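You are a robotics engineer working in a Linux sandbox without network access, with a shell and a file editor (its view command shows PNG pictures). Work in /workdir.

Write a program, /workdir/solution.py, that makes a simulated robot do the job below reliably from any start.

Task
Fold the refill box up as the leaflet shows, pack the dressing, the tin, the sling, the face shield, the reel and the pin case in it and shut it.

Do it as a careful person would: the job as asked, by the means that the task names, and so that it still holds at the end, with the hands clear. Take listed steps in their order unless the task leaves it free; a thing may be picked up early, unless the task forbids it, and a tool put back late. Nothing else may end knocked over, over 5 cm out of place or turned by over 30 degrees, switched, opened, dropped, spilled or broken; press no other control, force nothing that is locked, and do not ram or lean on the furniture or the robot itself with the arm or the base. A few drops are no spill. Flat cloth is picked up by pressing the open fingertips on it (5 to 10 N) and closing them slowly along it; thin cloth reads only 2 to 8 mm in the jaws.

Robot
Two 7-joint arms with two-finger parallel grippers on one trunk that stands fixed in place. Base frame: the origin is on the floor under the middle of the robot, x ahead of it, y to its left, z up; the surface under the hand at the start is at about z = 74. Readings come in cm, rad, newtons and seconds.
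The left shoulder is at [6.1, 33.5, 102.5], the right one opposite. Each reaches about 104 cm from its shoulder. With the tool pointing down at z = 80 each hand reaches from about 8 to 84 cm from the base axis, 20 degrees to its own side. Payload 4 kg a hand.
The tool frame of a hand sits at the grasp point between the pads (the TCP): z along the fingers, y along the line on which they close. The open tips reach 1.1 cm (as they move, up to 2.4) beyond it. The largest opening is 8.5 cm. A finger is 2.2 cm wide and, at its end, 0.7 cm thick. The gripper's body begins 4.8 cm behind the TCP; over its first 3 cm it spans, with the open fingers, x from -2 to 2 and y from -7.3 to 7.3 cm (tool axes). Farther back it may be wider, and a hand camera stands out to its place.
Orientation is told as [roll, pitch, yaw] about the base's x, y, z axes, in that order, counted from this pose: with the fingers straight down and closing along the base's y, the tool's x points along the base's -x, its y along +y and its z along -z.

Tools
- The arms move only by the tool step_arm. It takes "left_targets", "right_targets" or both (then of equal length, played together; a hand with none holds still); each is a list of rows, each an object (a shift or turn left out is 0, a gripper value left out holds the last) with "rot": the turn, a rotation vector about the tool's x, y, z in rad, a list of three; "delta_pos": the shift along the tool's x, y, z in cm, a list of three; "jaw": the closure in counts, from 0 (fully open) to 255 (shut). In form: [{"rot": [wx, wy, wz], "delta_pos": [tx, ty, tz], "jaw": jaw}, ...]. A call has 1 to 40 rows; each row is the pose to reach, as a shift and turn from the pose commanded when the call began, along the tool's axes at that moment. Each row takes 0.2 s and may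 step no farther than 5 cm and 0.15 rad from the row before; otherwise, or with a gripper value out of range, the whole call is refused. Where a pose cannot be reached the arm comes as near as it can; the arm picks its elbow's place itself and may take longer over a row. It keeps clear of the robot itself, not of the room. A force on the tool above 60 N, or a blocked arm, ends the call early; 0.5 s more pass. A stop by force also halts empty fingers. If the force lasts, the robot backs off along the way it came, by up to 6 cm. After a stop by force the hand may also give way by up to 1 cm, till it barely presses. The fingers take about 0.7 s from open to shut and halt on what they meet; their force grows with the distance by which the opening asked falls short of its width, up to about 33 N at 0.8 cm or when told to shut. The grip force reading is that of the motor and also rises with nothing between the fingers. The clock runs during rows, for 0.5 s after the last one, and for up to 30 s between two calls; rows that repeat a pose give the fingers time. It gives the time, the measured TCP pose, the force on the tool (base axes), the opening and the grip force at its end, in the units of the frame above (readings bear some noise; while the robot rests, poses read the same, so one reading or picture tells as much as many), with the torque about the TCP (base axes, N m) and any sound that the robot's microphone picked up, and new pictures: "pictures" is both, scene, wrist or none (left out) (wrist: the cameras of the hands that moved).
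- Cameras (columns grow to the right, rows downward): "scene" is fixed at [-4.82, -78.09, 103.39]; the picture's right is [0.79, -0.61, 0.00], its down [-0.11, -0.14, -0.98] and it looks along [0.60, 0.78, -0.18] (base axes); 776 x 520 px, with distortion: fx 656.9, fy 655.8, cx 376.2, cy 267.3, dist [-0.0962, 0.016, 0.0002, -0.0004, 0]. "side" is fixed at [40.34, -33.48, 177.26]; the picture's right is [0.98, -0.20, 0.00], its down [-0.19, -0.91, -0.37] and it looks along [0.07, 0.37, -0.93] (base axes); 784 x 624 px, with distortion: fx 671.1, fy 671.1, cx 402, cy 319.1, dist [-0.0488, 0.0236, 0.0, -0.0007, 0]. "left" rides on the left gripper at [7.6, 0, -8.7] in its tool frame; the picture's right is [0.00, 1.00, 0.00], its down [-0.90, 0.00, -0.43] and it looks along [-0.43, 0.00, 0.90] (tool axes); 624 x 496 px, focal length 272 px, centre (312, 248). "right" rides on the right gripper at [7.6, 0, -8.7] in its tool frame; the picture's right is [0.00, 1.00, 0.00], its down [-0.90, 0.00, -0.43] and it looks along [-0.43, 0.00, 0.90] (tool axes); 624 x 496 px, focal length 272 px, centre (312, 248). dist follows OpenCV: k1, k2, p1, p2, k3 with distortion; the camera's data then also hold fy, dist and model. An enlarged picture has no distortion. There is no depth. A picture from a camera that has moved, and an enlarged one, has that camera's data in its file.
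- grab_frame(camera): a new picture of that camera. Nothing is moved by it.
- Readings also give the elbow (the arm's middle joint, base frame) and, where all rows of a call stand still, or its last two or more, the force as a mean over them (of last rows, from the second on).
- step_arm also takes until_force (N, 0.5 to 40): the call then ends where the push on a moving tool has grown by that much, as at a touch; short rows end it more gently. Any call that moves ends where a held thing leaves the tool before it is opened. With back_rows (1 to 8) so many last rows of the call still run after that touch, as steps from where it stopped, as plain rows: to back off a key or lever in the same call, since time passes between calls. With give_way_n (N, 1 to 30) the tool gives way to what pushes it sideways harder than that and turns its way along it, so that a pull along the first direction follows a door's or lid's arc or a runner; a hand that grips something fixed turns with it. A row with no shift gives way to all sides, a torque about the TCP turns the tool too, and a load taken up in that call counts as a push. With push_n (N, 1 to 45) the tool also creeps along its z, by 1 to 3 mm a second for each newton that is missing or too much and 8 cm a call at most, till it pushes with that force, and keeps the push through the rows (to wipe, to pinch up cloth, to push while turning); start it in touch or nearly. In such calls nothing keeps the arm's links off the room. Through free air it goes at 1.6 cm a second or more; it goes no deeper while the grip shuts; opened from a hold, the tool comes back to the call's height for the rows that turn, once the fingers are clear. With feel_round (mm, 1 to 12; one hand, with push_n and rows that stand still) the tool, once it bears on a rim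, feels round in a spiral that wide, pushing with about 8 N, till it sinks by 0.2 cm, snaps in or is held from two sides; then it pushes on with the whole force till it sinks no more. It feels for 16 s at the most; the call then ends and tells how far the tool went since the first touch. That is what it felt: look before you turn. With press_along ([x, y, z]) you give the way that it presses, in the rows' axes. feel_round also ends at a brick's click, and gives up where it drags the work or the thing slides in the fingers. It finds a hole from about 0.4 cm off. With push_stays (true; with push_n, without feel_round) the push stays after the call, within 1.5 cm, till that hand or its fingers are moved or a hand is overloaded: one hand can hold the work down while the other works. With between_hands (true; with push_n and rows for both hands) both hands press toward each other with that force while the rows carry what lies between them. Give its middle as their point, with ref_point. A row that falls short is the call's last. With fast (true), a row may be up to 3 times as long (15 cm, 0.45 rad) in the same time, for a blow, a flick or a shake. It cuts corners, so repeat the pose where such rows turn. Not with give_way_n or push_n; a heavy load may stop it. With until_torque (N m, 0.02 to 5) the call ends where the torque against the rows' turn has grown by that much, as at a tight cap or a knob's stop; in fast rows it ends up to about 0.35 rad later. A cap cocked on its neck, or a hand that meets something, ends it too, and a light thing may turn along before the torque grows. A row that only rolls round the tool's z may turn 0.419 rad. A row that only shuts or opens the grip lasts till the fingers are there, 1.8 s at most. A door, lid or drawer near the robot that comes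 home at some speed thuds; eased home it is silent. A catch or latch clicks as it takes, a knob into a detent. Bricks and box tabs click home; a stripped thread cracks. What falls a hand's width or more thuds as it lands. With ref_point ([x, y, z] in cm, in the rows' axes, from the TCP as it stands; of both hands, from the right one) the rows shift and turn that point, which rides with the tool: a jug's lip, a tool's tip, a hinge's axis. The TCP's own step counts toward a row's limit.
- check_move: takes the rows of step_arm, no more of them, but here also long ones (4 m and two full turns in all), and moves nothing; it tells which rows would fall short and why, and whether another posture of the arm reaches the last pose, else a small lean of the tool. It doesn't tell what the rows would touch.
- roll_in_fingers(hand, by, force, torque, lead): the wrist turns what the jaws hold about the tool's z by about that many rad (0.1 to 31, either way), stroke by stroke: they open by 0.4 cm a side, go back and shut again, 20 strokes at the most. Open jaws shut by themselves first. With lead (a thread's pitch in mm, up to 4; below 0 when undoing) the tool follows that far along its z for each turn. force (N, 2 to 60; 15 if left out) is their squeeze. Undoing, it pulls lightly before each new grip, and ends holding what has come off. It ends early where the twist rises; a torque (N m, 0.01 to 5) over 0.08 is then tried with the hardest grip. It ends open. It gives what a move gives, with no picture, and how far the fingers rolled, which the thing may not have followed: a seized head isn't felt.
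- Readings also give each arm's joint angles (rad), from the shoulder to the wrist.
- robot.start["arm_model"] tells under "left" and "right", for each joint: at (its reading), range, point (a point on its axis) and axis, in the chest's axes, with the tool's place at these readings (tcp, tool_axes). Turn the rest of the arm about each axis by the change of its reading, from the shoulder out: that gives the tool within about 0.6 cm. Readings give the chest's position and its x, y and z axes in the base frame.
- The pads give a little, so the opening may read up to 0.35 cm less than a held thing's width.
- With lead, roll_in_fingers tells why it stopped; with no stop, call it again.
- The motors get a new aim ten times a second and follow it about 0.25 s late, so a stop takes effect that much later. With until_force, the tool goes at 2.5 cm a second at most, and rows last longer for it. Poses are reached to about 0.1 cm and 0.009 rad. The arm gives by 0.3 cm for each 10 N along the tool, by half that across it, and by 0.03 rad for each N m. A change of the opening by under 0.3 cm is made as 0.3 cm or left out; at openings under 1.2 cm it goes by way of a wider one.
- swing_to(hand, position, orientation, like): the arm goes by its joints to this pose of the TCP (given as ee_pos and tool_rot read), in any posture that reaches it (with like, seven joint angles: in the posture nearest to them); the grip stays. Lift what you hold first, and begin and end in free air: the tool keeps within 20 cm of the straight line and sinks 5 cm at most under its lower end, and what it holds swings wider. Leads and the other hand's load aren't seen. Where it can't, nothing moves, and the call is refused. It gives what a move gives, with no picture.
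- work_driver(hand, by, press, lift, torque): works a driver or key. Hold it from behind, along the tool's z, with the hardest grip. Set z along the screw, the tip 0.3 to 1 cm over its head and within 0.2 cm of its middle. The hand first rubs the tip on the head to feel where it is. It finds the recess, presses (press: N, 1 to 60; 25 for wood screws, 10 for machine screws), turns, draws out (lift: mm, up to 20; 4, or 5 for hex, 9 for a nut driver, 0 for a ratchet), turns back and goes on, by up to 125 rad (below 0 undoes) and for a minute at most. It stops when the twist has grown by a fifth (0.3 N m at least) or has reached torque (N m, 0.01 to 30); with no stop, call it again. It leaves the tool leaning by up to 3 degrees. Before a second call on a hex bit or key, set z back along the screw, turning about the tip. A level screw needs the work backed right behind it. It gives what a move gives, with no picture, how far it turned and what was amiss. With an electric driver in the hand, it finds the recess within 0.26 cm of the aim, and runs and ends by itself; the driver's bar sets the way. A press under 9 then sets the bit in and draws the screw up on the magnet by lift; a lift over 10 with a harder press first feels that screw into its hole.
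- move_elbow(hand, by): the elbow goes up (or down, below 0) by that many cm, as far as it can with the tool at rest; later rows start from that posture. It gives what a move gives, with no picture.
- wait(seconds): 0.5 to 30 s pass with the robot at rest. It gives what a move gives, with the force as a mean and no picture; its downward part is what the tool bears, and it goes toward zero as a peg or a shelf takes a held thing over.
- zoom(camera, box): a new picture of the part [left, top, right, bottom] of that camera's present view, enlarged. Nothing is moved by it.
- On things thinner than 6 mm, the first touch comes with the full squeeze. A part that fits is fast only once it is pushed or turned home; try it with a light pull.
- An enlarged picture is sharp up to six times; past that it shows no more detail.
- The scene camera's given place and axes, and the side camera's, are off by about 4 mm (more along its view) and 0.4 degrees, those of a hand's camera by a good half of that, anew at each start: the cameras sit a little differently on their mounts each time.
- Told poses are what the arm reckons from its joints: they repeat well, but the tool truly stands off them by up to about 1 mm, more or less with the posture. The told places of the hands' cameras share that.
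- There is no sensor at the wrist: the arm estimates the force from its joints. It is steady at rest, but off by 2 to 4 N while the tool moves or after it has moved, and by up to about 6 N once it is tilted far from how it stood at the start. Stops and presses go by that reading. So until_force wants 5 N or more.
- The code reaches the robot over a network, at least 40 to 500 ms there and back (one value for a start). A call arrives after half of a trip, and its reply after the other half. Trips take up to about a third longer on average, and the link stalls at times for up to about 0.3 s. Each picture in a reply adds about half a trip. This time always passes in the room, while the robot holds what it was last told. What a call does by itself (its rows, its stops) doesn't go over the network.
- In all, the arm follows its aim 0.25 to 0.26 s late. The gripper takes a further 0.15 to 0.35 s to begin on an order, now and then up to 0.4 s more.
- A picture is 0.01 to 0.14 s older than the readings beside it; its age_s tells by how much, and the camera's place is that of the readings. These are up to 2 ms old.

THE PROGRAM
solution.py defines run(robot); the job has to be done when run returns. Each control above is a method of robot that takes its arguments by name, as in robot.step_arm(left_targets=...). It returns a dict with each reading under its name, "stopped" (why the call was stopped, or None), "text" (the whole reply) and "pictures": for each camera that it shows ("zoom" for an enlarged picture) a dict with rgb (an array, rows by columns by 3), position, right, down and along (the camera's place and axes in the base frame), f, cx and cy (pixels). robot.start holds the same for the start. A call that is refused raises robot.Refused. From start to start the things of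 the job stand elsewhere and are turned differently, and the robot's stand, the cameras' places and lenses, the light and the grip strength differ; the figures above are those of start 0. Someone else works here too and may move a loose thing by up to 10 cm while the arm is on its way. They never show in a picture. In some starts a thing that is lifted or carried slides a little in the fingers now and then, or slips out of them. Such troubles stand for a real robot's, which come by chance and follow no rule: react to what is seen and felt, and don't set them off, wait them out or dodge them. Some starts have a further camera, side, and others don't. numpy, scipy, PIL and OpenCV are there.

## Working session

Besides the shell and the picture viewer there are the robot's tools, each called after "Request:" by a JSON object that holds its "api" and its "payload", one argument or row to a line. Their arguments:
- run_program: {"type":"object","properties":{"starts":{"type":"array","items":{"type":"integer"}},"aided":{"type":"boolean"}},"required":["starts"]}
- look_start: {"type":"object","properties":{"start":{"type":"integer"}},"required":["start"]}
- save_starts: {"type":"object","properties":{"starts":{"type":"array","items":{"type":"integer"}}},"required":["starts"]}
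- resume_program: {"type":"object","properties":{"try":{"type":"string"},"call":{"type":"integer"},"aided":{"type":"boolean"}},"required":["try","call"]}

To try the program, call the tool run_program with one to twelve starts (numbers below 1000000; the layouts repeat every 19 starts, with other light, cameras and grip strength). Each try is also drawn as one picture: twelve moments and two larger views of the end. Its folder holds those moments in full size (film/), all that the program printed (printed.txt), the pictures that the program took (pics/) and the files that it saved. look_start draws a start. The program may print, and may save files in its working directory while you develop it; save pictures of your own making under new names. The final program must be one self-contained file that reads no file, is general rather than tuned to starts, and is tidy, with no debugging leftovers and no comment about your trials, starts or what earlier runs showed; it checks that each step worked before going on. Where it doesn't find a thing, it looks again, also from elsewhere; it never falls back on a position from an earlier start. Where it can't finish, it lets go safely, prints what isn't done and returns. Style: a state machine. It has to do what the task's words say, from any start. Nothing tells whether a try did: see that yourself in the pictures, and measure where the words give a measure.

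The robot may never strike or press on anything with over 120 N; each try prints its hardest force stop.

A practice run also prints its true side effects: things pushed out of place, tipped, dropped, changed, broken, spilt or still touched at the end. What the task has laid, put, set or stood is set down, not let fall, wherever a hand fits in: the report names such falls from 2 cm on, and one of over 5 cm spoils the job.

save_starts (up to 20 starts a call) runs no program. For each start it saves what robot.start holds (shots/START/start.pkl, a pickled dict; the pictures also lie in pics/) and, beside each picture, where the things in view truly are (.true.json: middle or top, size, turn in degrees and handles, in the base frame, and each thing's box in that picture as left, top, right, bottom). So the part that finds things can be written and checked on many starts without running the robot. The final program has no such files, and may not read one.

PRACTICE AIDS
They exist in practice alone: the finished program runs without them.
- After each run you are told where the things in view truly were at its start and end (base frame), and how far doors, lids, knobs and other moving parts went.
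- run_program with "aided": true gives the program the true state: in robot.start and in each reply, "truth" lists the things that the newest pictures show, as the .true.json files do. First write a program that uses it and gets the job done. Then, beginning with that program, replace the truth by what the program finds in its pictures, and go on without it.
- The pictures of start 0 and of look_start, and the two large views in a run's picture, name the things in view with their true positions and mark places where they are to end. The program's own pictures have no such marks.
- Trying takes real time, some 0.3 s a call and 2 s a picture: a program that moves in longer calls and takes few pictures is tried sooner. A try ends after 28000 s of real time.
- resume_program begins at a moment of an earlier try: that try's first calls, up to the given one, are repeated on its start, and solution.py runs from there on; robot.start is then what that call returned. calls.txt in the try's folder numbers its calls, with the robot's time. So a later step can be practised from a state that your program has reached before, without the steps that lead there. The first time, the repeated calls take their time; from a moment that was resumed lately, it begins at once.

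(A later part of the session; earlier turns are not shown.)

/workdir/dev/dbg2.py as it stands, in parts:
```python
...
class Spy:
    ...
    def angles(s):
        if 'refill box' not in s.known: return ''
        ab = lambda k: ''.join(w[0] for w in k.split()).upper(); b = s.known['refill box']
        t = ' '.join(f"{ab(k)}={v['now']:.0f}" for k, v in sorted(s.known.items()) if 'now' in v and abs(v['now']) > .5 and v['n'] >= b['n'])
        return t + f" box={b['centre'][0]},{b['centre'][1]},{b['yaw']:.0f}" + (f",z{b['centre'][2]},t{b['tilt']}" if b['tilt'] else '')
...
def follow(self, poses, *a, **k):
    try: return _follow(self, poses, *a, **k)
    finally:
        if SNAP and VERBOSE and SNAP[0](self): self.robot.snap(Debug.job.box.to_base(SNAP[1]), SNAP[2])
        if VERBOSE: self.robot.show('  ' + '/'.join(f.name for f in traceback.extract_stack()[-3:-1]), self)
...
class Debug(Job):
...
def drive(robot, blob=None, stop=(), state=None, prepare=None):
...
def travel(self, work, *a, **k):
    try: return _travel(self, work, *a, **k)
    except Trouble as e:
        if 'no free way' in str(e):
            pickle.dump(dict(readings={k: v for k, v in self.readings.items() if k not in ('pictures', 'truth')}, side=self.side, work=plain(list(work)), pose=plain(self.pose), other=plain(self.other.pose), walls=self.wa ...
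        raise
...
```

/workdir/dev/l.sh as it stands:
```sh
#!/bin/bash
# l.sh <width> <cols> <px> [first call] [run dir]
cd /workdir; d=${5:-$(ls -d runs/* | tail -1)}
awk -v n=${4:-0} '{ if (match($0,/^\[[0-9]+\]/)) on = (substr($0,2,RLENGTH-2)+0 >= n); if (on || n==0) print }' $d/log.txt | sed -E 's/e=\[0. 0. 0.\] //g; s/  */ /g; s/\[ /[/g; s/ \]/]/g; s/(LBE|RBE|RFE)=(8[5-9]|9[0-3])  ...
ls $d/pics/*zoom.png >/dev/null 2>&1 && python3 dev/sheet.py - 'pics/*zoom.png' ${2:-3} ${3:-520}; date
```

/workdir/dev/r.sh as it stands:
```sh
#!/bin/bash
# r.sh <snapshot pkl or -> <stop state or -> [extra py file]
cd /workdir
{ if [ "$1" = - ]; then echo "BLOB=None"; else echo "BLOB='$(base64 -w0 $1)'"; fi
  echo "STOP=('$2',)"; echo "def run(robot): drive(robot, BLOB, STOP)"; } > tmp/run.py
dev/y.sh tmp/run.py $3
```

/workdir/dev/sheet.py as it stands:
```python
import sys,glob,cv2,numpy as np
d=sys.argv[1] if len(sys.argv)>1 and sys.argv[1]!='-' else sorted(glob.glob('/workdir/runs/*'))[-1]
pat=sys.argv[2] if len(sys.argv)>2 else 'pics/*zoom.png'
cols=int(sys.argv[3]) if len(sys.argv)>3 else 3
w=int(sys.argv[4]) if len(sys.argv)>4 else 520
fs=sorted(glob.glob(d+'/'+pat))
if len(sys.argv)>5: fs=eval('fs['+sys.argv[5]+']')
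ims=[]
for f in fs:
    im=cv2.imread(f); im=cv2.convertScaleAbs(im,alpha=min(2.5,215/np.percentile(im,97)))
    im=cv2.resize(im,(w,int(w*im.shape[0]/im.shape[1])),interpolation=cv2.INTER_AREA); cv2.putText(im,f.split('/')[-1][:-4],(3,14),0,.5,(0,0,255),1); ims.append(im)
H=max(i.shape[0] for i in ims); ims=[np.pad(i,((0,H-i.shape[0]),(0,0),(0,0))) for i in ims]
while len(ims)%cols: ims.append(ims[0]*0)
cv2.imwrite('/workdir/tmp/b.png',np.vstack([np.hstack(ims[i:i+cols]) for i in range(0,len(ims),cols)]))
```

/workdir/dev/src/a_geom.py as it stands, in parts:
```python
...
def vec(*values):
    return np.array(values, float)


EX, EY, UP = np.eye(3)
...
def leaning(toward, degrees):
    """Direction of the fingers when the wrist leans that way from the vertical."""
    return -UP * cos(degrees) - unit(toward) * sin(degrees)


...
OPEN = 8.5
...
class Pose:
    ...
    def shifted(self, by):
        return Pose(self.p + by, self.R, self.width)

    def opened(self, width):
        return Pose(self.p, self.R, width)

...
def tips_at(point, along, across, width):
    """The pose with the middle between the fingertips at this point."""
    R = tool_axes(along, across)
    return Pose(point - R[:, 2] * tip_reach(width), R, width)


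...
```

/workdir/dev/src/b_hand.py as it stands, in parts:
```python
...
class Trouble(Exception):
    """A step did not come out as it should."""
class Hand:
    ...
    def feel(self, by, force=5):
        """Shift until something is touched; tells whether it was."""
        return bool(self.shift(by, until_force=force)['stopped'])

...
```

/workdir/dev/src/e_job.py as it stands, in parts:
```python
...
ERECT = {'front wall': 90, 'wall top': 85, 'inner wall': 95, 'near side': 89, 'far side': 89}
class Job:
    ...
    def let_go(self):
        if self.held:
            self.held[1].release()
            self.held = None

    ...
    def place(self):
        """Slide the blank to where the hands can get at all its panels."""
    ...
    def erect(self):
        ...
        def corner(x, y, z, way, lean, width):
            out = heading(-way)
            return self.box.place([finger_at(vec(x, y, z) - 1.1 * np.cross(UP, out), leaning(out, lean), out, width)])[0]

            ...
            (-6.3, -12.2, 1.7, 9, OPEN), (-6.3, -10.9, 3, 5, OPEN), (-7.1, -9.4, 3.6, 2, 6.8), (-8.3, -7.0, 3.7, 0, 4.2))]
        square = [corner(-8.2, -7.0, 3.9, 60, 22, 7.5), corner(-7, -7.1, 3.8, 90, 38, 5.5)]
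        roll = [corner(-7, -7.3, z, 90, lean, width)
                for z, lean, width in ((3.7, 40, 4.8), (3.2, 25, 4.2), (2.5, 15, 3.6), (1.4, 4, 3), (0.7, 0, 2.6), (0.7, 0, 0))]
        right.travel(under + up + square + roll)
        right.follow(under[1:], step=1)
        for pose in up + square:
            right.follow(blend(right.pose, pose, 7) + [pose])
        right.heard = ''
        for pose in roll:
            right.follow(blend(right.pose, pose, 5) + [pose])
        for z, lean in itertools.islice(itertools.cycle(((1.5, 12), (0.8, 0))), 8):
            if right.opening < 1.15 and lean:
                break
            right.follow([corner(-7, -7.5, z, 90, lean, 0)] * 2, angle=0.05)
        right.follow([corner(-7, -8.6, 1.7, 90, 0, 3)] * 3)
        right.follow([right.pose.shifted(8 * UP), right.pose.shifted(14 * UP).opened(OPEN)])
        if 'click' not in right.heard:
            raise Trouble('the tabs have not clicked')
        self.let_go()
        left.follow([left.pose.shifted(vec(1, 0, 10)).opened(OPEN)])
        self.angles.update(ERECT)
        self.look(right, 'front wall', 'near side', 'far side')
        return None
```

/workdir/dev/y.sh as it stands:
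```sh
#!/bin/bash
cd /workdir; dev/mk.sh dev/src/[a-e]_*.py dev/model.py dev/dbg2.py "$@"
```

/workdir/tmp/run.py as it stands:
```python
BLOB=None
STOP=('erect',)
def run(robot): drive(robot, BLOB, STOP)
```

```bash
cd /workdir && dev/l.sh 200 4 400 150
```

```text
[150] drive/erect |r e=[-0.34 -0.24 -0.11] F=[-5.5 -3.9 -1.8] w=8.47 z=1.56 FW=34 IW=84 LFE=88 LS=92 RS=92 WT=10 box=47.1,17.1,0
[152] drive/erect |r e=[-0.2 -0.26 -0.09] F=[-2.1 -3.8 -1.7] w=8.52 z=2.90 FW=45 IW=84 LFE=88 LS=92 RS=92 WT=10 box=47.1,17.1,0
[154] drive/erect |r e=[-0.2 -0.27 -0.11] F=[-2.2 -1.4 -2.6] w=6.79 z=3.47 FW=64 IW=84 LFE=89 LS=92 RS=92 WT=10 box=47.1,17.2,0
[156] drive/erect |r e=[-0.23 -0.42 -0.01] F=[-3.2 -5.4 1.2] w=4.32 z=3.68 FW=89 IW=84 LFE=90 LS=92 RS=92 WT=9 box=47.1,17.2,0
[158] drive/erect |r e=[0.04 -0.23 0.05] F=[1.2 -4.5 0.7] w=7.60 z=3.97 FW=90 IW=78 LFE=93 LS=78 RS=92 WT=8 box=47.1,17.2,0
[160] drive/erect |r e=[-0.06 -0.18 0.04] F=[-3.5 -2.1 -1.5] w=5.59 z=3.82 FW=89 IW=78 LFE=92 LS=77 RS=92 WT=8 box=47.1,17.2,0
[162] drive/erect |r e=[-0.02 -0.1 0.11] F=[-3.1 -2.5 -0.9] w=4.96 z=3.78 FW=86 IW=77 LFE=89 LS=77 RS=92 WT=8 box=47.1,17.2,0
[164] drive/erect |r e=[0.02 0.05 0.66] F=[-2.8 -2.2 9.3] w=4.39 z=3.83 FW=90 IW=85 LFE=94 LS=78 RS=92 WT=6 box=47.1,17.2,0
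[166] drive/erect |r e=[0.03 0.25 1.42] F=[-3.2 -4.4 21.4] w=4.08 z=3.89 FW=90 IW=100 LFE=94 LS=81 RS=92 WT=4 box=47.1,17.2,0
[168] drive/erect |r e=[0.09 0.03 1.38] F=[-2.9 -5.6 22.] w=3.19 z=2.77 FW=90 IW=112 LFE=91 LS=84 RS=92 WT=23 box=47.1,17.2,0
[170] drive/erect |r e=[0.2 0.05 1.] F=[0.6 -2.5 14.2] w=2.81 z=1.70 FW=90 IW=119 LFE=91 LS=86 RS=92 WT=33 box=47.1,17.2,0
[172] drive/erect |r e=[0.12 0.38 0.2] F=[2.9 7. 0.] w=0.96 z=0.87 FW=91 IW=123 LFE=90 LS=88 RS=92 WT=56 box=47.1,17.2,0
[174] drive/erect |r e=[-0.1 0.11 -0.01] F=[1.1 3.5 -1.4] w=3.04 z=1.69 FW=90 IW=121 LFE=90 LS=87 RS=92 WT=40 box=47.1,17.2,0
[176] drive/erect |r e=[-0.03 -0.01 -0.02] F=[0.8 0. -1.4] w=8.52 z=16.91 FW=50 IW=77 LFE=89 RS=92 WT=22 box=47.1,17.1,0
Traceback (most recent call last):
 File "solution.py", line 1093, in drive
 state = j.step(state) if hasattr(j, 'step') else getattr(j, state)()
 ~~~~~~~~~~~~~~~~~^^
 File "solution.py", line 995, in erect
 raise Trouble('the tabs have not clicked')
<run_path>.Trouble: the tabs have not clicked

[176] EXC |l e=[-0.02 0.05 -0.11] F=[1.9 -0.4 37.9] w=8.80 z=0.11 |r e=[-0.03 -0.01 -0.02] F=[0.8 0. -1.4] w=8.52 z=16.91 FW=50 IW=77 LFE=89 RS=92 WT=22 box=47.1,17.1,0
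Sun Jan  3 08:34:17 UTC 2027
```

```bash
cd /workdir && python3 - <<'E'
p='dev/src/e_job.py'; s=open(p).read()
old=s[s.index("        right.follow([corner(-7, -8.6, 1.7, 90, 0, 3)] * 3)"):s.index("        self.angles.update(ERECT)")]
new='''        right.follow([corner(-7, -7.9, 0.7, 90, 0, 1.25)] * 5)
        self.let_go()
        left.follow([left.pose.shifted(vec(0.5, 0, 6)).opened(OPEN)])
        over, = self.box.place([tips_at(vec(6, -7.2, 6.6), leaning(EX, 20), EX, 0)])
        left.travel([over.shifted(3 * UP), over], height=10)
        for force in (20, 30, 40):
            if 'click' not in left.heard + right.heard:
                left.feel(-3 * UP, force)
                left.follow([over])
        left.follow([over.shifted(vec(2, 2, 8)).opened(OPEN)])
        right.follow([corner(-7, -8.6, 1.7, 90, 0, 3)] * 3)
        right.follow([right.pose.shifted(8 * UP), right.pose.shifted(14 * UP).opened(OPEN)])
        if 'click' not in left.heard + right.heard:
            raise Trouble('the tabs have not clicked')
'''
s=s.replace(old,new).replace("right.heard = ''","left.heard = right.heard = ''")
open(p,'w').write(s)
E
cat > tmp/x.py <<'E'
SNAP=(lambda h: h.side=='left' and Debug.job.right.opening<2, vec(0,-5,4), 100)
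def run(robot): drive(robot,BLOB,STOP,prepare=lambda j: j.angles.update({'wall top':10,'inner wall':84}))
E
dev/r.sh runs/050_start1/s119.pkl - tmp/x.py
```

```text
(no output)
```

Request:
{"api": "resume_program", "payload": {
  "try": "050_start1",
  "call": 119,
  "aided": true
}}

```text
start 1: the program ran to its end; ended at 348 s after 63 calls; force stops 0; side effects: none; picture: runs/056_start1/film.png
truly, at the start (base frame, cm): refill box middle [38.1, 17.8, 74.1], turned -86.0 degrees; dressing middle [53.8, -25.0, 75.3], turned -60.0 degrees; refill box inside top [38.3, 17.8, 74.3], turned -86.0 degrees; tin middle [49.4, -16.8, 75.3], turned -67.0 degrees; sling middle [46.2, -29.1, 75.4], turned -57.0 degrees; face shield middle [38.7, -33.2, 75.3], turned -65.0 degrees; reel middle [41.8, -20.8, 75.2], turned -64.0 degrees; pin case middle [34.2, -24.9, 75.2], turned -61.0 degrees; refill box right lid wing middle [58.9, 7.0, 74.1], turned to 0.0 degrees (shut 90.0, open 0.0); refill box right back ear middle [49.0, 5.4, 74.1], turned to 0.0 degrees (shut 90.0, open 0.0); refill box lid middle [57.8, 19.1, 74.1], turned to 0.0 degrees (shut 90.0, open 0.0); refill box back wall middle [48.2, 18.5, 74.1], turned to -0.0 degrees (shut 90.0, open 0.0); refill box right side middle [38.9, 4.7, 74.1], turned to 0.0 degrees (shut 90.0, open 0.0); refill box lid flap middle [67.0, 19.6, 74.1], turned to 0.0 degrees (shut 90.0, open 0.0); refill tray middle [44.0, -25.0, 74.6], turned -62.0 degrees; refill box left lid wing middle [57.4, 31.1, 74.1], turned to 0.0 degrees (shut 90.0, open 0.0)
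truly, at the end (base frame, cm): refill box middle [46.5, 15.0, 74.2], turned 0.0 degrees; dressing middle [53.8, -25.0, 75.3], turned -60.0 degrees; refill box inside top [46.5, 15.2, 74.3], turned 0.0 degrees; tin middle [49.4, -16.8, 75.3], turned -67.0 degrees; sling middle [46.2, -29.1, 75.4], turned -57.0 degrees; face shield middle [38.7, -33.2, 75.3], turned -65.0 degrees; reel middle [41.8, -20.8, 75.2], turned -64.0 degrees; pin case middle [34.2, -24.9, 75.2], turned -61.0 degrees; refill box right front ear middle [56.1, 7.6, 77.8], turned to 87.0 degrees (shut 90.0, open 0.0); refill box left front ear middle [36.9, 7.4, 77.8], turned to 87.2 degrees (shut 90.0, open 0.0); refill box inner wall middle [46.5, 5.9, 79.9], turned to 71.8 degrees (shut 90.0, open 0.0); refill box right side middle [58.5, 15.1, 76.2], turned to 56.5 degrees (shut 90.0, open 0.0); refill box wall top middle [46.6, 4.0, 78.2], turned to 24.8 degrees (shut 90.0, open 0.0); refill box right back ear middle [56.1, 22.4, 77.7], turned to 89.4 degrees (shut 90.0, open 0.0); refill box left side middle [34.5, 14.9, 76.2], turned to 56.2 degrees (shut 90.0, open 0.0); refill box front wall middle [46.5, 5.7, 76.0], turned to 49.4 degrees (shut 90.0, open 0.0)
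truly, parts that move: refill box right lid wing turns from 90 (shut) to 0 (open) degrees: 0 at the start, 0 to 0 on the way, 0 at the end; refill box right back ear turns from 90 (shut) to 0 (open) degrees: 0 at the start, 0 to 89.5 on the way, 89.4 at the end; refill box lid turns from 90 (shut) to 0 (open) degrees: 0 at the start, 0 to 0 on the way, -0 at the end; refill box back wall turns from 90 (shut) to 0 (open) degrees: -0 at the start, -0 to -0 on the way, 0 at the end; refill box right side turns from 90 (shut) to 0 (open) degrees: 0 at the start, 0 to 92 on the way, 56.5 at the end; refill box lid flap turns from 90 (shut) to 0 (open) degrees: 0 at the start, 0 to 0.1 on the way, 0.1 at the end; refill box left lid wing turns from 90 (shut) to 0 (open) degrees: 0 at the start, 0 to 0 on the way, 0 at the end; refill box left front ear turns from 90 (shut) to 0 (open) degrees: 89.6 at the start, 84.8 to 93.3 on the way, 87.2 at the end
```

```bash
cd /workdir && dev/l.sh 200 4 400 150
```

```text
[150] drive/erect |r e=[-0.05 -0.25 -0.06] F=[-3.6 -4.4 -3.4] w=5.56 z=3.73 FW=90 IW=79 LFE=93 LS=78 RS=92 WT=9 box=47.1,17.1,-1
[151] drive/erect |r e=[0.06 -0.14 0.03] F=[-1.2 -2.8 -1.7] w=4.99 z=3.69 FW=88 IW=78 LFE=90 LS=77 RS=92 WT=8 box=47.1,17.1,-1
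[152] drive/erect |r e=[0.07 -0.07 0.39] F=[-3.2 -2.5 5.6] w=4.37 z=3.56 FW=90 IW=87 LFE=93 LS=79 RS=92 WT=7 box=47.1,17.1,-1
 (153 step_arm) stopped in row 6 (right hand): the held thing left the tool; the commanded pose is now the measured one
[154] drive/erect |r e=[0.17 -0.11 0.48] F=[-2. -4.9 8.8] w=3.64 z=2.98 FW=90 IW=106 LFE=91 LS=82 RS=92 WT=13 box=47.1,17.1,-1
[155] drive/erect |r e=[0.19 -0.04 1.34] F=[-2.2 -10. 21.7] w=3.29 z=2.75 FW=90 IW=111 LFE=91 LS=84 RS=92 WT=22 box=47.1,17.1,-1
[156] drive/erect |r e=[0.28 -0.05 1.11] F=[-0.8 -8.6 18.4] w=2.88 z=1.82 FW=90 IW=118 LFE=91 LS=86 RS=92 WT=31 box=47.1,17.1,-1
[157] drive/erect |r e=[0.24 0.27 0.25] F=[2.4 1.8 3.5] w=0.92 z=0.91 FW=91 IW=123 LFE=90 LS=88 RS=92 WT=56 box=47.1,17.1,0
[158] drive/erect |r e=[0.04 0.31 0.1] F=[1.6 3.4 0.8] w=1.24 z=0.80 FW=90 IW=121 LFE=90 LS=88 RS=92 WT=54 box=47.1,17.1,0
 (159 step_arm) stopped in row 2 (left hand): the held thing left the tool; the commanded pose is now the measured one
[162] let_go/release |l e=[0. 0. -0.02] F=[-0.4 -0.5 -0.5] w=8.47 z=3.13 FW=90 IW=121 LFE=90 LS=88 RS=89 WT=53 box=47.0,16.8,0
[164] drive/erect |l e=[-0.12 0.01 -0.07] F=[-0.6 -0.7 1.5] w=8.47 z=9.06 FW=90 IW=121 LFE=90 LS=88 RS=89 WT=53 box=47.0,16.8,0
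[166] travel/travel |l e=[-0.12 0.05 -0.01] F=[-0.5 0.3 -1.] w=0.00 z=9.59 FW=90 IW=121 LFE=90 LS=88 RS=89 WT=53 box=47.0,16.8,0
[168] feel/shift |l e=[-0.08 0.04 -0.07] F=[0.1 1.3 0.2] w=0.00 z=6.53 FW=90 IW=121 LFE=90 LS=88 RS=89 WT=53 box=47.0,16.8,0
[170] drive/erect |l e=[-0.08 0.04 -0.04] F=[0.2 1.4 0.1] w=0.00 z=6.56 FW=90 IW=121 LFE=90 LS=88 RS=89 WT=53 box=47.0,16.8,0
[172] feel/shift |l F=[-0.3 0.8 3.6] w=0.00 z=5.64 FW=90 IW=120 LFE=90 LS=88 RS=88 WT=54 box=47.0,16.8,0
[174] drive/erect |l e=[0.01 -0.04 -0.1] F=[0.3 -0.6 -1.5] w=0.00 z=6.50 FW=90 IW=120 LFE=90 LS=88 RS=88 WT=54 box=47.1,16.8,0
[176] feel/shift |l e=[0.06 -0.12 1.91] F=[-6.4 3.5 33.5] w=0.00 z=5.51 FW=90 IW=116 LFE=90 LS=88 RS=88 WT=60 box=47.1,16.8,0,z74.2,t1
[178] drive/erect |l e=[-0. 0. -0.13] F=[-0.4 -0.3 -0.8] w=0.00 z=6.47 FW=90 IW=120 LFE=90 LS=88 RS=88 WT=55 box=47.0,16.9,0
[180] drive/erect |l e=[0.02 0.05 -0.05] F=[-0.1 -1.9 -0.4] w=8.52 z=14.31 FW=90 IW=120 LFE=90 LS=88 RS=88 WT=55 box=47.1,16.8,0
[181] drive/erect |r e=[0.06 0.14 -0.02] F=[-1.9 1.2 -0.8] w=3.00 z=1.68 FW=89 IW=110 LFE=90 LS=86 RS=86 WT=39 box=47.1,16.2,0
[182] drive/erect |r e=[0.08 0.11 0.05] F=[1.2 0.1 -1.] w=8.47 z=16.97 FW=49 IW=72 LFE=87 LS=56 RS=56 WT=25 box=46.5,15.0,0
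Traceback (most recent call last):
 File "solution.py", line 1101, in drive
 state = j.step(state) if hasattr(j, 'step') else getattr(j, state)()
 ~~~~~~~~~~~~~~~~~^^
 File "solution.py", line 1005, in erect
 raise Trouble('the tabs have not clicked')
<run_path>.Trouble: the tabs have not clicked

[182] EXC |l e=[0.01 0.04 -0.1] F=[0. -1.6 -0.4] w=8.52 z=14.25 |r e=[0.08 0.11 0.05] F=[1.2 0.1 -1.] w=8.47 z=16.97 FW=49 IW=72 LFE=87 LS=56 RS=56 WT=25 box=46.5,15.0,0
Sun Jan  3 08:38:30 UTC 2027
```

```bash
cd /workdir && ls && ls dev dev/src && wc -l dev/src/*.py && cat dev/src/a_geom.py dev/src/b_hand.py
```

```text
dev
pics
runs
shots
solution.py
start0
tmp
dev:
base.py
dbg.py
dbg2.py
e1.py
e10.py
e11.py
e12.py
e13.py
e14.py
e15.py
e16.py
e17.py
e18.py
e19.py
e2.py
e20.py
e21.py
e22.py
e23.py
e3.py
e4.py
e5.py
e6.py
e7.py
e8.py
e9.py
f1.py
fake.py
g.sh
l.sh
layouts.py
lib.py
m.sh
mk.sh
model.py
noway.py
ops.py
prim.py
r.sh
rect.py
sheet.py
src
v.py
x.sh
y.sh

dev/src:
a_geom.py
b_hand.py
c_box.py
d_eyes.py
e_job.py
  212 dev/src/a_geom.py
  177 dev/src/b_hand.py
   58 dev/src/c_box.py
  234 dev/src/d_eyes.py
  327 dev/src/e_job.py
 1008 total
import collections
import contextlib
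import functools
import itertools
import re
import time

import cv2
import numpy as np
from scipy import ndimage, optimize
from scipy.spatial.transform import Rotation


# ---------------------------------------------------------------- geometry

def vec(*values):
    return np.array(values, float)


EX, EY, UP = np.eye(3)
TOOL_DOWN = np.diag([-1.0, 1.0, -1.0])
HALF_TURN = np.diag([-1.0, -1.0, 1.0])
TABLE = 74.0


def unit(v):
    return np.asarray(v, float) / np.linalg.norm(v)


def sin(degrees):
    return np.sin(np.radians(degrees))


def cos(degrees):
    return np.cos(np.radians(degrees))


def heading(degrees):
    return vec(cos(degrees), sin(degrees), 0)


def turn(rotvec):
    return Rotation.from_rotvec(rotvec).as_matrix()


def rotvec(R):
    return Rotation.from_matrix(R).as_rotvec()


def yawed(degrees):
    return turn(UP * np.radians(degrees))


def wrap(angle, period=360):
    return (angle + period / 2) % period - period / 2


def tool_axes(along, across):
    z = unit(along)
    y = unit(across - z * (across @ z))
    return np.column_stack([np.cross(y, z), y, z])


def leaning(toward, degrees):
    """Direction of the fingers when the wrist leans that way from the vertical."""
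    return -UP * cos(degrees) - unit(toward) * sin(degrees)


class Frame:
    """A level frame on the table."""

    def __init__(self, x, y, yaw):
        self.x, self.y, self.yaw = x, y, yaw
        self.origin, self.axes = vec(x, y, TABLE), yawed(yaw)

    def to_base(self, points):
        return self.origin + np.asarray(points, float) @ self.axes.T

    def to_local(self, points):
        return (np.asarray(points, float) - self.origin) @ self.axes

    def distance(self, other):
        """How far a point of a thing the size of the box may lie apart in the two frames."""
        return np.linalg.norm(self.origin - other.origin) + 0.3 * abs(wrap(self.yaw - other.yaw))

    def place(self, poses):
        return [Pose(self.to_base(q.p), self.axes @ q.R, q.width) for q in poses]


# ---------------------------------------------------------------- gripper and arm models

OPEN = 8.5
USUAL_POSTURE = vec(0, 0.5, -0.7, 1.5, 0.35, 1.3)
JOINT_GIVE = vec(1.1, 1.2, 1.1, 1.0, 2.8, 2.8, 2.8) * 1e-5     # rad per N cm


def tip_reach(width):
    """How far the fingertips stand beyond the TCP at this opening."""
    return 5.7 * np.sqrt(1 - (width / 11.4 - 0.108) ** 2) - 3.28


class Pose:
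    """Place and axes of the TCP, with the opening of the jaws."""

    def __init__(self, p, R, width):
        self.p, self.R, self.width = p, R, width

    def shifted(self, by):
        return Pose(self.p + by, self.R, self.width)

    def opened(self, width):
        return Pose(self.p, self.R, width)

    def flipped(self):
        return Pose(self.p, self.R @ HALF_TURN, self.width)

    def tips(self):
        return self.p + self.R[:, 2] * tip_reach(self.width)


def tips_at(point, along, across, width):
    """The pose with the middle between the fingertips at this point."""
    R = tool_axes(along, across)
    return Pose(point - R[:, 2] * tip_reach(width), R, width)


def finger_at(point, along, side, width):
    """The pose with the inner edge of one fingertip, the one toward side, at this point."""
    return tips_at(point - tool_axes(along, side)[:, 1] * width / 2, along, side, width)


def edge_at(point, toward, lean, width):
    """The pose, leaning that way, with the lower edges of both fingertips at this point."""
    toward = unit(toward)
    return tips_at(point - 1.1 * (toward * cos(lean) - UP * sin(lean)), leaning(toward, lean), np.cross(UP, toward), width)


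def between(a, b, step, angle):
    """Evenly spaced poses after a, up to b."""
    spin = rotvec(a.R.T @ b.R)
    count = int(max(np.linalg.norm(b.p - a.p) / step, np.linalg.norm(spin) / angle) * 0.9999) + 1
    return [Pose(a.p + (b.p - a.p) * t, a.R @ turn(spin * t), b.width) for t in np.arange(1, count + 1) / count]


def blend(a, b, count):
    """That many poses from a to b, along which the opening changes evenly too."""
    b = b if b.R[:, 1] @ a.R[:, 1] > 0 else b.flipped()
    spin = rotvec(a.R.T @ b.R)
    return [Pose(a.p + (b.p - a.p) * t, a.R @ turn(spin * t), a.width + (b.width - a.width) * t)
            for t in np.arange(1, count + 1) / count]


class Kinematics:
    """One arm, as robot.start describes it."""

    def __init__(self, start, side):
        model = start['arm_model'][side]
        origin, chest = np.array(start['chest position']), np.array(start['chest axes']).T
        self.at = np.array(model['at'])
        self.low, self.high = np.array(model['range']).T
        self.points = np.array(model['point']) @ chest.T + origin
        self.axes = np.array([unit(chest @ a) for a in model['axis']])
        self.skews = [np.cross(np.eye(3), a) for a in self.axes]
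        self.shoulder = self.points[1]
        self.tcp = chest @ model['tcp'] + origin
        self.R = Rotation.from_matrix(chest @ np.array(model['tool_axes']).T).as_matrix()

    def forward(self, q):
        R, t, points, axes = np.eye(3), np.zeros(3), [], []
        for axis, skew, point, angle in zip(self.axes, self.skews, self.points, q - self.at):
            points.append(R @ point + t)
            axes.append(R @ axis)
            step = np.eye(3) + np.sin(angle) * skew + (1 - np.cos(angle)) * skew @ skew
            t, R = t + R @ (point - step @ point), R @ step
        return R @ self.tcp + t, R @ self.R, np.array(points), np.array(axes)

    def solve(self, pose, q):
        """Joint angles near q that reach the pose, or None."""
        for _ in range(40):
            p, R, points, axes = self.forward(q)
            error = np.r_[(pose.p - p) / 30, rotvec(pose.R @ R.T)]
            if np.abs(error).max() < 2e-3:
                return q
            J = np.vstack([np.cross(axes, p - points).T / 30, axes.T])
            change = J.T @ np.linalg.solve(J @ J.T + 2e-3 * np.eye(6), error)
            q = np.clip(q + change * min(1, 0.4 / np.abs(change).max()), self.low + 0.06, self.high - 0.06)
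        return None

    def give(self, q, force, point):
        """Shift and turn of the tool under a force that acts on it at a point."""
        p, _, points, axes = self.forward(q)
        bend = JOINT_GIVE * (np.cross(axes, point - points) @ force)
        return bend @ np.cross(axes, p - points), bend @ axes

    def balls(self, pose, q):
        """Centres and radii of balls that cover the hand and the forearm."""
        half = pose.width / 2
        hand = [(0, 0, -z, 4.3) for z in (8.5, 12.5, 16.5, 21, 26)]
        hand += [(0, 0, -31, 5.5), (7.6, 0, -9.5, 2.6), (-4, 0, -9.5, 2.3)]
        for s in (-1, 1):
            hand += [(0, s * (half + 0.6), 0.4, 1.3), (0, s * (half + 1), -1.8, 1.6),
                     (0, s * (3.9 + half / 3), -4.6, 2.1), (5.2, s * 2.2, -16, 3.2)]
        hand = np.array(hand)
        joints = self.forward(q)[2]
        forearm = np.linspace(joints[5], joints[3], 5)[1:]
        return np.vstack([pose.p + hand[:, :3] @ pose.R.T, forearm]), np.r_[hand[:, 3], [5.0] * 4]


def gap(a, b):
    """Least distance between two sets of balls."""
    return (np.linalg.norm(a[0][:, None] - b[0], axis=2) - a[1][:, None] - b[1]).min()


# ---------------------------------------------------------------- moving the hands

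class Trouble(Exception):
    """A step did not come out as it should."""


class Hand:
    """One arm with its gripper. Keeps the commanded pose, from which rows are counted."""

    def __init__(self, robot, readings, side):
        self.robot, self.readings, self.side = robot, readings, side
        self.arm = Kinematics(readings, side)
        self.other = None
        self.pose = self.measured(OPEN)
        self.walls = [(EY, 66)]     # planes to keep off: (normal, offset)
        self.bearing = None         # the pose and the force reading with which a lasting push began
        self.heard = ''

    def measured(self, width=None):
        R = Rotation.from_euler('xyz', self.readings[self.side + '_tool_rot']).as_matrix() @ TOOL_DOWN
        return Pose(np.array(self.readings[self.side + '_ee_pos']), R, self.pose.width if width is None else width)

    @property
    def joints(self):
        return np.array(self.readings[self.side + '_joint angles'])

    @property
    def opening(self):
        return self.readings[self.side + '_grip_width']

    @property
    def force(self):
        return np.array(self.readings[self.side + '_wrist_force'])

    def alike(self, pose):
        return pose if pose.R[:, 1] @ self.pose.R[:, 1] > 0 else pose.flipped()

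    def row(self, pose):
        return {'delta_pos': (self.pose.R.T @ (pose.p - self.pose.p)).tolist(),
                'rot': rotvec(self.pose.R.T @ pose.R).tolist(),
                'jaw': jaw_counts(pose.width)}

    def follow(self, poses, step=4.9, angle=0.148, carrying=False, **options):
        """Pass through the poses, each with its fingers the way round that lies nearest."""
        while True:
            path = [self.pose]
            for pose in poses:
                pose = pose if pose.R[:, 1] @ path[-1].R[:, 1] > 0 else pose.flipped()
                path += between(path[-1], pose, step, angle)
            part, poses = path[1:41], path[41:]
            reply = self.robot.step_arm(**{self.side + '_targets': [self.row(q) for q in part]}, **options)
            self.readings.update(reply)
            self.heard += ' '.join(re.findall(r'heard: (.*)', reply['text']))
            self.pose, stopped = part[-1], reply['stopped']
            here = self.measured()
            slack = 1.5 + 0.15 * np.linalg.norm(self.force)
            astray = max(np.linalg.norm(here.p - self.pose.p), 15 * np.linalg.norm(rotvec(here.R.T @ self.pose.R))) > slack
            if stopped and 'left the tool' in stopped and not carrying:
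                row = re.search(r'row (\d+)', stopped)
                self.pose, poses = here, part[int(row[1]) - 1 if row else -1:] + poses
            elif stopped or 'push_n' in options:
                self.pose = here if astray or 'until_force' not in options else Pose(here.p, self.pose.R, here.width)
                if stopped and 'until_force' not in options:
                    raise Trouble(f'the {self.side} hand was stopped: {stopped}')
                return reply
            elif astray:
                self.pose = here
                raise Trouble(f'the {self.side} hand fell short')
            if not poses:
                return reply

    def shift(self, by, **options):
        return self.follow([self.pose.shifted(by)], **options)

    def feel(self, by, force=5):
        """Shift until something is touched; tells whether it was."""
        return bool(self.shift(by, until_force=force)['stopped'])

    def bear(self, force):
        """Press straight down on what the fingers touch, and keep pressing."""
        self.bearing = self.pose, self.force
        way = -unit(self.arm.give(self.joints, UP, self.pose.tips())[0] * vec(0.38, 0.38, 1))
        self.follow([self.pose] * 6, push_n=float(-force * way[2]), push_stays=True,
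                    press_along=(self.pose.R.T @ way).tolist())

    def release(self, up=3):
        """End a lasting push without sliding: the arm's give is taken back before the fingers rise."""
        if self.bearing:
            (rest, unloaded), self.bearing = self.bearing, None
            here = self.measured()
            give = self.arm.give(self.joints, self.force - unloaded + 5 * UP, rest.tips())[0]
            self.pose, relaxed = Pose(here.p - give, rest.R, here.width), Pose(here.p, rest.R, here.width)
            with contextlib.suppress(Trouble):
                self.follow([relaxed, relaxed.shifted(up * UP)])
            self.pose = self.measured()

    def straighten(self):
        """Swing the arm to its usual posture, with the elbow out, if it is far from it. The tool ends where it is."""
        if self.joints[1] > 0.1 and self.joints[2] < 0.2:
            return
        orientation = Rotation.from_matrix(self.pose.R @ TOOL_DOWN).as_euler('xyz')
        for roll in (2.4, 0, -2.4):
            like = self.arm.solve(self.pose, np.r_[USUAL_POSTURE, roll])
            if like is not None and like[2] < 0:
                with contextlib.suppress(self.robot.Refused):
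                    self.readings.update(self.robot.swing_to(hand=self.side, position=self.pose.p.tolist(),
                                                             orientation=orientation.tolist(), like=like.tolist()))
                    self.pose = self.measured()
                    return

    def balls(self):
        return self.arm.balls(self.measured(), self.joints)

    def room(self, poses):
        """Least distance from the other arm, and from the walls, along the poses; None where they are out of reach."""
        other, q, from_arm, from_walls = self.other.balls(), self.joints, np.inf, np.inf
        for pose in poses:
            q = self.arm.solve(pose, q)
            if q is None:
                return None
            centres, radii = self.arm.balls(pose, q)
            from_arm = min(from_arm, gap((centres, radii), other))
            from_walls = min(from_walls, *((offset - centres @ normal - radii).min() for normal, offset in self.walls))
        return from_arm, from_walls

    def flight(self, goal, height, long_way, detour):
        """Poses that rise to the height, cross over while turning and come down at the goal."""
        a, level = self.pose, max(TABLE + height, min(self.pose.p[2], goal.p[2]))
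        start, end = (vec(q.p[0], q.p[1], max(q.p[2], level)) for q in (a, goal))
        axis = np.cross(a.R[:, 2], goal.R[:, 2])
        tilt = axis / max(np.linalg.norm(axis), 1e-9) * np.arccos(np.clip(a.R[:, 2] @ goal.R[:, 2], -1, 1))
        roll = rotvec((turn(tilt) @ a.R).T @ goal.R)[2]
        roll -= 2 * np.pi * np.sign(roll) * long_way
        length = np.linalg.norm(end - start) + 2 * np.linalg.norm(detour)
        count = int(max(length / 4.8, np.hypot(roll, np.linalg.norm(tilt)) / 0.145)) + 1
        crossing = [Pose(start + (end - start) * t + detour * np.sin(np.pi * t),
                         turn(tilt * t) @ a.R @ turn(UP * roll * t), goal.width)
                    for t in np.arange(1, count + 1) / count]
        return [Pose(start, a.R, a.width)] + crossing + [goal]

    def travel(self, work, height=12, either_way=True, **options):
        """Go through free air to the first of these poses, turned so that all of them can be reached."""
        aside = EY if self.side == 'left' else -EY
        best = None
        for detour in (0 * UP, 10 * aside, 20 * aside + 5 * UP):
            for poses in (work, [q.flipped() for q in work])[:1 + either_way]:
                for long_way in (False, True):
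                    path = self.flight(poses[0], height, long_way, detour)
                    room = self.room(path[1:-1:2] + poses)
                    if room and room[0] > -0.5:
                        merit = 25 * min(room[0], 2.5) + 15 * min(room[1], 1) - len(path)
                        if best is None or merit > best[0]:
                            best = merit, room[0], path
            if best and best[1] > 1.5:
                break
        if best is None:
            raise Trouble(f'no free way for the {self.side} hand')
        return self.follow(best[2], **options)


def move_together(paths):
    """Move one or both hands through paths of equal length whose poses lie close enough for single rows."""
    robot = next(iter(paths)).robot
    for first in range(0, len(next(iter(paths.values()))), 40):
        parts = {hand: [hand.alike(pose) for pose in path[first:first + 40]] for hand, path in paths.items()}
        reply = robot.step_arm(**{hand.side + '_targets': [hand.row(q) for q in part] for hand, part in parts.items()})
        for hand, part in parts.items():
            hand.readings.update(reply)
            hand.pose = hand.measured() if reply['stopped'] else part[-1]
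        if reply['stopped']:
            raise Trouble(f'the hands were stopped: {reply["stopped"]}')


def jaw_counts(width):
    return int(round(np.clip(255 * (1 - width / OPEN), 0, 255)))
```

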